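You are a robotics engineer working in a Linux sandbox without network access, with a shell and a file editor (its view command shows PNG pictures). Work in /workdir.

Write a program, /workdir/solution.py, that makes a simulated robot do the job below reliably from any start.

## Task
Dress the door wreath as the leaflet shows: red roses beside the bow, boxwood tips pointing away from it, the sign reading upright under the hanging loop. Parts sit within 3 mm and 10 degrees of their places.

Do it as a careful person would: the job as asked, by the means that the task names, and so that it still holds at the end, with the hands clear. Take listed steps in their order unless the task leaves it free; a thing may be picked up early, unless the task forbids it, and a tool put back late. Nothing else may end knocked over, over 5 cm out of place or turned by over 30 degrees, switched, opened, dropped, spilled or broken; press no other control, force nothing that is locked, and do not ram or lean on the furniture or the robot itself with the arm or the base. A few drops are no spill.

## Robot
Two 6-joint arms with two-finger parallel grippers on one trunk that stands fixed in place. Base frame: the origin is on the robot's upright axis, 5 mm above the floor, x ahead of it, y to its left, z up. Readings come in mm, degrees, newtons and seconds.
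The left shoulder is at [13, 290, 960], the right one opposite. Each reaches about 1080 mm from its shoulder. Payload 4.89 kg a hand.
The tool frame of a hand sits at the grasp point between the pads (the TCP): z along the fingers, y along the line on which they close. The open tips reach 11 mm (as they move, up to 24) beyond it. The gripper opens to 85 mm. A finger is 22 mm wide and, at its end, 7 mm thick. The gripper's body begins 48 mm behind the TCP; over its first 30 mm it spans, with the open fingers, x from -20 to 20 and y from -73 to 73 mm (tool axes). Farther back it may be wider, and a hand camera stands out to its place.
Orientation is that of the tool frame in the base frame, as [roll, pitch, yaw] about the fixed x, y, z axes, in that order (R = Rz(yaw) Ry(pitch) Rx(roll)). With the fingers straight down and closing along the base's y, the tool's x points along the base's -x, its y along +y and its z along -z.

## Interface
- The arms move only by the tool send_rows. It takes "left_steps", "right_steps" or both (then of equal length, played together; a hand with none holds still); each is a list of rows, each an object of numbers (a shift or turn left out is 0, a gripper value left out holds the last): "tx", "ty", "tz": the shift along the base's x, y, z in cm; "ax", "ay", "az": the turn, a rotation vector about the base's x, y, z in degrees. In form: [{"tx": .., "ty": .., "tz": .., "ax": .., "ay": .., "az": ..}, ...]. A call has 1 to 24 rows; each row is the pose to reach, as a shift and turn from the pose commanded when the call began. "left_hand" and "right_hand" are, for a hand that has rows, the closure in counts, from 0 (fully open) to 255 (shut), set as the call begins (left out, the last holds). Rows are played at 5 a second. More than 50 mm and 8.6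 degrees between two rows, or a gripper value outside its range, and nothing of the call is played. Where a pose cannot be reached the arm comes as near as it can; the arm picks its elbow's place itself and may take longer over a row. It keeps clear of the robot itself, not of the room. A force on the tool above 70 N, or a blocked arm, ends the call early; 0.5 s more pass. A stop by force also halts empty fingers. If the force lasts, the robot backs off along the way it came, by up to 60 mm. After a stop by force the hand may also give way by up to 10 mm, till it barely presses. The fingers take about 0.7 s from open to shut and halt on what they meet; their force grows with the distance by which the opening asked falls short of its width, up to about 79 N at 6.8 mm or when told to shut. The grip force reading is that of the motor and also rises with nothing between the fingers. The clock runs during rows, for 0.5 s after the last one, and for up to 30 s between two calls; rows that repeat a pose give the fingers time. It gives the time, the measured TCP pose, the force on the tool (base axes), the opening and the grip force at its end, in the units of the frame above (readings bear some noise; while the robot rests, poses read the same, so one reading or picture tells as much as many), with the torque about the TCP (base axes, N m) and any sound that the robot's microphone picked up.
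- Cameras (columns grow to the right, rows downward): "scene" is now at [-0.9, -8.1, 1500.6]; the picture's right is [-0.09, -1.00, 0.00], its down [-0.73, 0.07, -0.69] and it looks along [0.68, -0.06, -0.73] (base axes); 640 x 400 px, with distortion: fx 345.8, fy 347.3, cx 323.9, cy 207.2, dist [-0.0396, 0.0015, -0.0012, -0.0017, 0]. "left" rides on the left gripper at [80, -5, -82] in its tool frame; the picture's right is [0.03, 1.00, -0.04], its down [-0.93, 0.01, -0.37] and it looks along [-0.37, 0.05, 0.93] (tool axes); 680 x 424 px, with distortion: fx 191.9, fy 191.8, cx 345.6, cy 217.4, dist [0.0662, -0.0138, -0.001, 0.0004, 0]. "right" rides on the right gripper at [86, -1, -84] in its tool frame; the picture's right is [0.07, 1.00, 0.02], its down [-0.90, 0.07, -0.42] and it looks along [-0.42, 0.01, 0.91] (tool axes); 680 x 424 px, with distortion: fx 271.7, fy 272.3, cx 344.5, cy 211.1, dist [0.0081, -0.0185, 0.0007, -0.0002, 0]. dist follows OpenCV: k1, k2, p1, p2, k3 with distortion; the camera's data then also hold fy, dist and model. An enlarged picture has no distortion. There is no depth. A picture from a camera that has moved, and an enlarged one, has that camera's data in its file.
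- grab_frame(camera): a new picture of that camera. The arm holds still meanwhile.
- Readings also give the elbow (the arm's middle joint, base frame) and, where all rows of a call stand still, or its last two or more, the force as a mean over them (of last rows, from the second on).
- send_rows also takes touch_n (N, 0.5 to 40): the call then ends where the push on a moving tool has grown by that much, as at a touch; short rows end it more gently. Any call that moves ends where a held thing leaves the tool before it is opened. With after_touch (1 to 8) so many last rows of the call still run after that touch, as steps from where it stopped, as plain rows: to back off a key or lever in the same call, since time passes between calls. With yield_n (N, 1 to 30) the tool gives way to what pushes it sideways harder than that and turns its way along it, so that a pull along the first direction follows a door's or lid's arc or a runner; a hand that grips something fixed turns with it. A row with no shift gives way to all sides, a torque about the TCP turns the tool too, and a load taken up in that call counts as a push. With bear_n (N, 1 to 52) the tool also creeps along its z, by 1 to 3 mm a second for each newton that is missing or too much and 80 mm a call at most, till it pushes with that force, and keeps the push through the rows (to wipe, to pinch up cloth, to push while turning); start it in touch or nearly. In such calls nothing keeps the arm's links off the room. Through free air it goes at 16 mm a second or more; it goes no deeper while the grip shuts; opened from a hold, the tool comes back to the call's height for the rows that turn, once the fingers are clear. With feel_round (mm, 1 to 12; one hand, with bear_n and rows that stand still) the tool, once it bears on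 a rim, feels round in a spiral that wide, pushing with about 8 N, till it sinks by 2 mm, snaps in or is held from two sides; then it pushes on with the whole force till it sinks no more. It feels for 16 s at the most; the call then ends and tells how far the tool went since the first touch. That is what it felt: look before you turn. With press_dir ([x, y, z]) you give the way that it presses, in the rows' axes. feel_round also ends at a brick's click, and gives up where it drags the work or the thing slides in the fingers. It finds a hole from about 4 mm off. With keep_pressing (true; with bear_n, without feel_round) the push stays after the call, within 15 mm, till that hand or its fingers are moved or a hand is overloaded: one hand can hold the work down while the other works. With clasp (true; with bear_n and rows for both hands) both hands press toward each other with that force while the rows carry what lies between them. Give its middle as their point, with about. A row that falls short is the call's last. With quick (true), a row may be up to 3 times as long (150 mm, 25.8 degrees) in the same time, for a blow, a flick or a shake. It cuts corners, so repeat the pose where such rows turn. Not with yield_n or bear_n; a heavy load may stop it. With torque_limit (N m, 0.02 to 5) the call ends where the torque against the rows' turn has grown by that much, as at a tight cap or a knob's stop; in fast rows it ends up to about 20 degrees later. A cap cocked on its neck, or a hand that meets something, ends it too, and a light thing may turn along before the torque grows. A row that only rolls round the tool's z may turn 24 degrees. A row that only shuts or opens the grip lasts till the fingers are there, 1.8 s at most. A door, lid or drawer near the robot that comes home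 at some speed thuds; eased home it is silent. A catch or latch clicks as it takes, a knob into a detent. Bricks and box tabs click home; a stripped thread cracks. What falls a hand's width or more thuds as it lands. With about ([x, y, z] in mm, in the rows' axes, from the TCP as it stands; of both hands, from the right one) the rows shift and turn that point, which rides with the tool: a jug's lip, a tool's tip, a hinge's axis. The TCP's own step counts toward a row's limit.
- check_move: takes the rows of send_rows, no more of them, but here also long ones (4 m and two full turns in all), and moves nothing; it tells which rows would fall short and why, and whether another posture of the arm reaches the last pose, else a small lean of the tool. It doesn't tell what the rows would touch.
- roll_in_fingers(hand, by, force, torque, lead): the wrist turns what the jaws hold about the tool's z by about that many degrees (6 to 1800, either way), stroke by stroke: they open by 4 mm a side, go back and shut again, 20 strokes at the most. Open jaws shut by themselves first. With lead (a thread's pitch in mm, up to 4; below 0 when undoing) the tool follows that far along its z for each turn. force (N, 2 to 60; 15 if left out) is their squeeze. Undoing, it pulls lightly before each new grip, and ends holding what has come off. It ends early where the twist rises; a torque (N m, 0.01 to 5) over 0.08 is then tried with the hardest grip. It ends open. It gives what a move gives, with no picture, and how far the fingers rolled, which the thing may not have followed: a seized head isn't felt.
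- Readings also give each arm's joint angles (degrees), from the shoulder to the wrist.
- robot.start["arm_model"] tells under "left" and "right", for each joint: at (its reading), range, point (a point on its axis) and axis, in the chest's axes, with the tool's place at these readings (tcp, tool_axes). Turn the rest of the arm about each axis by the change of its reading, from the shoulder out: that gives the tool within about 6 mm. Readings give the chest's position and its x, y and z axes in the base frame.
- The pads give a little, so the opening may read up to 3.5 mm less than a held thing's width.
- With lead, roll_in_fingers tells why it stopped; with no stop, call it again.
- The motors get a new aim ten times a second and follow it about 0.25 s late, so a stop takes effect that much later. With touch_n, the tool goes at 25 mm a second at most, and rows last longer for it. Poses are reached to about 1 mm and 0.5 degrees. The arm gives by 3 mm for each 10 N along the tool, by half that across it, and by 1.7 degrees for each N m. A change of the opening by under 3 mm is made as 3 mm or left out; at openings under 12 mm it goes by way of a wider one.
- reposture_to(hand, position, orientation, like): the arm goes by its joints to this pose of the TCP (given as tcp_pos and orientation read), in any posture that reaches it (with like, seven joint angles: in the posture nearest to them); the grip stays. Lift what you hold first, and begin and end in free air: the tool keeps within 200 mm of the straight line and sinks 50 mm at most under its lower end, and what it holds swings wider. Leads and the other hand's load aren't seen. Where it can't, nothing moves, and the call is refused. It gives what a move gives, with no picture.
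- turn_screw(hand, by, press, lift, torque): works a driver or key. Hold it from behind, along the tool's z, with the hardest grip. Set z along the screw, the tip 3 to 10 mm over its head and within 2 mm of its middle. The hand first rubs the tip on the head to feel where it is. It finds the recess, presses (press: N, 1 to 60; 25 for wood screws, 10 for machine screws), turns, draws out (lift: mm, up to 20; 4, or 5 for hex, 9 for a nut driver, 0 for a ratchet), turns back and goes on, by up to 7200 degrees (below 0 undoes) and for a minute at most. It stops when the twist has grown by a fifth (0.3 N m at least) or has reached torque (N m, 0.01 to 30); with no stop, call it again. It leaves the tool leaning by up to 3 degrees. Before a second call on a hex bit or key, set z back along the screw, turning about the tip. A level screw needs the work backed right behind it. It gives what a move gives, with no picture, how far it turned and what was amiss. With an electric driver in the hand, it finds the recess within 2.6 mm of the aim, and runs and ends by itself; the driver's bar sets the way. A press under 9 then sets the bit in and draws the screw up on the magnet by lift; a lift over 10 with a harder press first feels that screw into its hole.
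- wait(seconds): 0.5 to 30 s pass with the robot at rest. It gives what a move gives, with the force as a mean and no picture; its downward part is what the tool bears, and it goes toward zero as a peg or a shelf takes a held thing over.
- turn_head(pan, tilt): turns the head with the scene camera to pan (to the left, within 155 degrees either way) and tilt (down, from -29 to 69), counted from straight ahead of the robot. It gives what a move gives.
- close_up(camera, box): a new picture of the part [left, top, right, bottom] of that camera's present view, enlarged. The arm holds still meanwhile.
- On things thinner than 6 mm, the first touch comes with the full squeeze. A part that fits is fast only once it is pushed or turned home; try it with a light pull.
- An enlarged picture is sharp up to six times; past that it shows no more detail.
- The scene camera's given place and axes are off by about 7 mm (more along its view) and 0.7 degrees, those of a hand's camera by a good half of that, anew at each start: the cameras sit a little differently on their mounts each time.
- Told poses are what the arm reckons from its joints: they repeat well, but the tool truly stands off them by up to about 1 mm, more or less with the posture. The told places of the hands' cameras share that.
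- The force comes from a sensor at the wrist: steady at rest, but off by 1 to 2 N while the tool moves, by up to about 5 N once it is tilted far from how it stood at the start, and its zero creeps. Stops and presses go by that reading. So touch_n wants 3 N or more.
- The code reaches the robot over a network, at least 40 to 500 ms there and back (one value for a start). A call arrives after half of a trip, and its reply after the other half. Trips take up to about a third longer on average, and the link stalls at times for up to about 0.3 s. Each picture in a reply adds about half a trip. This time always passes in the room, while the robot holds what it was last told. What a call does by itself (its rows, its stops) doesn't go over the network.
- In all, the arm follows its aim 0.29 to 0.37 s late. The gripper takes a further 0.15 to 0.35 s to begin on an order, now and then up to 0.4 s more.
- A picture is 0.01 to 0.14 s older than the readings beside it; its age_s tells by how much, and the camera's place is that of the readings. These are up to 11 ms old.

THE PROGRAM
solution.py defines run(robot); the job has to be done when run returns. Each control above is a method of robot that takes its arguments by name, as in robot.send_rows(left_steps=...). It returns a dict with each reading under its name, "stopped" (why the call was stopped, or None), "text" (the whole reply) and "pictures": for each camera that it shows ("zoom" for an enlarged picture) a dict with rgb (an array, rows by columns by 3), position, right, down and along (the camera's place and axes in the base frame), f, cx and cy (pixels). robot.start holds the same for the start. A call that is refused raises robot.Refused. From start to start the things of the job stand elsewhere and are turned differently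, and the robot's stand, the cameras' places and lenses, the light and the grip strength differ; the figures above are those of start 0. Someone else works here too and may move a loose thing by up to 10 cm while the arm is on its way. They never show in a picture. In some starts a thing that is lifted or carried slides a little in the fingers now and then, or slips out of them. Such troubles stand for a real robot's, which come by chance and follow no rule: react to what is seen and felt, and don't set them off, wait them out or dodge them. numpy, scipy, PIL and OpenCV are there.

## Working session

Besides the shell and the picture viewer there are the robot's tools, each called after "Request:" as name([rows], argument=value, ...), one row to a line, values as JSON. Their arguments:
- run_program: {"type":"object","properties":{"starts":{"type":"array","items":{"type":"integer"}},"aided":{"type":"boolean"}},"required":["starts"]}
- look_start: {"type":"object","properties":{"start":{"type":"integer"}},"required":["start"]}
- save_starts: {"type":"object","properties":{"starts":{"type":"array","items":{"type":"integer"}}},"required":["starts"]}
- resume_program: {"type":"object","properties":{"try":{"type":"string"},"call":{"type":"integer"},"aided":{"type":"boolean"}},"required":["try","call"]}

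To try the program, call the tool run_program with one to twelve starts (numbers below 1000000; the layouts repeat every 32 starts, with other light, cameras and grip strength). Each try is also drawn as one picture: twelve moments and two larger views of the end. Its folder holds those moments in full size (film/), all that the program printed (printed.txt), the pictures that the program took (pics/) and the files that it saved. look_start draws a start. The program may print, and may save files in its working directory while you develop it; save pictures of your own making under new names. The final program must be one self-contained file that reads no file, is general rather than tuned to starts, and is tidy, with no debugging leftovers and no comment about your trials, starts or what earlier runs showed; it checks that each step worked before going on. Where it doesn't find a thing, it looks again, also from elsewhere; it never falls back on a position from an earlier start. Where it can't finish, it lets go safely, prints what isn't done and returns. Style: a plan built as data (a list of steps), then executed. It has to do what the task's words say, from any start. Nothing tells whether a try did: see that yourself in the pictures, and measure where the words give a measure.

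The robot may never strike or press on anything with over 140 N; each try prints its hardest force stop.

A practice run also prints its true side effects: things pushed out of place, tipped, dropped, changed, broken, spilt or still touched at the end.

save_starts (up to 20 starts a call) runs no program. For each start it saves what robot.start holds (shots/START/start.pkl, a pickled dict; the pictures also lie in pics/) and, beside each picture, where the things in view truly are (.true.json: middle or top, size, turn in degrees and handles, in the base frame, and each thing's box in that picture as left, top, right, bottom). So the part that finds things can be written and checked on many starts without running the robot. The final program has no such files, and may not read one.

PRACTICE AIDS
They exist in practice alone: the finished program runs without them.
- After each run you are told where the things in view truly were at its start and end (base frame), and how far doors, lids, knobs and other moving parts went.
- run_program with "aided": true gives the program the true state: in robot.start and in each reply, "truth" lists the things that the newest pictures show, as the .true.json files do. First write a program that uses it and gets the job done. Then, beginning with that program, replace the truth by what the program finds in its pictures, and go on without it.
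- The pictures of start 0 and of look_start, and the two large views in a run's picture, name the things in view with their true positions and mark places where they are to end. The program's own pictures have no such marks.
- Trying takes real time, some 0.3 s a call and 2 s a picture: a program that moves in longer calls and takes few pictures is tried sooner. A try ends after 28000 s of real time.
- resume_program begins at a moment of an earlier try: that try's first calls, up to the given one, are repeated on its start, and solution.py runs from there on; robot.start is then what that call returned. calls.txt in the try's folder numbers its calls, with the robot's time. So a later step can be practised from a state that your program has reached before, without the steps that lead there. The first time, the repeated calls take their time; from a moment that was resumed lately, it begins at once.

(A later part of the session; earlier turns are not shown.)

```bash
            cost = costs[mine, None, None] + (skews[:, None] / 11) ** 2 + (tilt(tools) / 35) ** 2
            live = tilt(tools) < 62
            tools, cost, number = tools[live], cost[live], mine[np.nonzero(live)[0]]
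            shut = relief.clearance(tools, width)
            tools, cost, number, shut = (values[shut > -9] for values in (tools, cost, number, shut))
            if not len(tools):
                continue
            openings = np.minimum(width + np.array([13, 7]), FULL_OPENING)
            tight = [extra + crowding(np.min([relief.clearance(backed(tools, by), opening)
                                              for by in (0, 12, 25)] + [shut + 2], axis=0))
                     for opening, extra in zip(openings, (0, 1.2))]
            cost += np.min(tight, axis=0)
            used = np.unique(number)
            for hand in SIDE:
                seating = np.full(len(in_part), np.inf)
                seating[used] = self.seatings(hand, shape, in_part[used], width, seats)[0]
                detour = 13 + leftover / 4
                total = cost + self.strain(hand, tools, openings[0]) + np.minimum(seating, detour)[number]
                for tool in failed:
                    unlike = norm(turn_between(tool, tools)) / 30 + norm((tools - tool)[:, :3, 3]) / 30
                    total += 4 * np.exp(-unlike ** 2)
                i = np.argmin(total)
                if total[i] < best_cost:
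                    best_cost = total[i]
                    best = Grasp(hand, shape, tools[i], inv(in_part[number[i]]), width,
                                 openings[np.argmin(tight, axis=0)[i]], (seating < detour)[number[i]])
                    info = (cost[i], shut[i], np.min(tight, axis=0)[i], seating[number[i]], leftover[number[i]])
        if best is None:
            raise Setback(f"no way to take the {shape.name}")
        log("grasp", best.hand, best_cost, info, "tilt", tilt(best.tool), "hold", tilt(best.held), best.width, best.opening, best.direct)
        return best

    def free_spots(self):
        """Points of bare table or felt, with the free radius round each."""
        spots = []
        for colour, height in (("grey", 0), ("felt", FELT_HEIGHT)):
            layers = [cv2.medianBlur(shot.colours[colour], 5) for shot in self.overview]
            points, values = table_map(self.overview, layers, self.frame, [height], 5.0)
            points, away = points[:, :, 0], norm((points - self.frame.middle)[:, :, 0, :2])
            bare = (values[..., 0] > 0.3) & (away > OUTER_RADIUS) & (away < 520)
            bare &= self.arms.room.stand_distance(points + 30 * UP) > 40
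            room = 5.0 * ndimage.distance_transform_edt(bare)
            spots += [(point, radius) for point, radius
                      in zip(points[::3, ::3].reshape(-1, 3), room[::3, ::3].ravel()) if radius > 25]
        return spots

    def resting(self, grasp):
        """A tool pose that sets the held part on a free spot, as upright as can be."""
        hand, shape, here = grasp.hand, grasp.shape, self.arms.tool(grasp.hand)[:3, 3]

        def drawback(spot):
            point, radius = spot
            return (abs(norm((point - shoulder(hand))[:2]) - 600) / 100 + norm(point - here) / 300
                    + 6 * ramp(radius, shape.radius + 45, shape.radius))

        axes = rot("ZYX", grid(np.arange(0, 360, 20), np.arange(-66, 67, 4),
                               np.arange(-48, 49, 6)).reshape(-1, 3)) @ TOOL_DOWN
        lean = angle_between(axes @ grasp.held[:3, 2], UP)
        cost = lean / 4 + (tilt(pose(axes)) / 40) ** 2
        keep = np.argsort(cost)[:3000]
        axes, cost = axes[keep], cost[keep]
        middle = axes @ carry(grasp.held, shape.middle)
        lowest = (carry(grasp.held, shape.corners) @ axes[:, 2].T).min(0)
        spots, options = sorted(self.free_spots(), key=drawback), []
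        while spots and len(options) < 3:
            point = spots[0][0]
            tools = pose(axes, point - np.column_stack([middle[:, :2], lowest]))
            relief = Relief(point, self.frame).carve(self.overview).add_wreath(self.seated)
            rises = np.array([0, 3, 7])
            tools = pose(at=rises[:, None, None] * UP) @ tools
            total = (cost + 0.6 * rises[:, None]).ravel() + drawback(spots[0])
            tools = tools.reshape(-1, 4, 4)
            free = relief.clearance(tools, min(grasp.width + 8, FULL_OPENING))
            total += np.where(free > 0, crowding(free, 3), np.inf) + self.strain(hand, tools, grasp.width)
            options.append((total.min(), tools[np.argmin(total)]))
            spots = [spot for spot in spots if norm(spot[0] - point) > 70]
        total, tool = min(options, key=itemgetter(0), default=(np.inf, None))
        if not np.isfinite(total):
            raise Setback("no free spot to lay the part on")
        log("rest", total, tool[:3, 3], "tilt", tilt(tool), "lean", angle_between((tool @ grasp.held)[:3, 2], UP))
        return tool
E
python3 - <<'E'
import numpy as np,sys; sys.path.insert(0,'/workdir/w')
from data import *
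A=rot("Y",[40.])@TOOL_DOWN; print(A[0]@[87,0,-94], A[0][2])
E
```

```text
[ -6.2   0.  127.9] [ 0.6  0.  -0.8]
```

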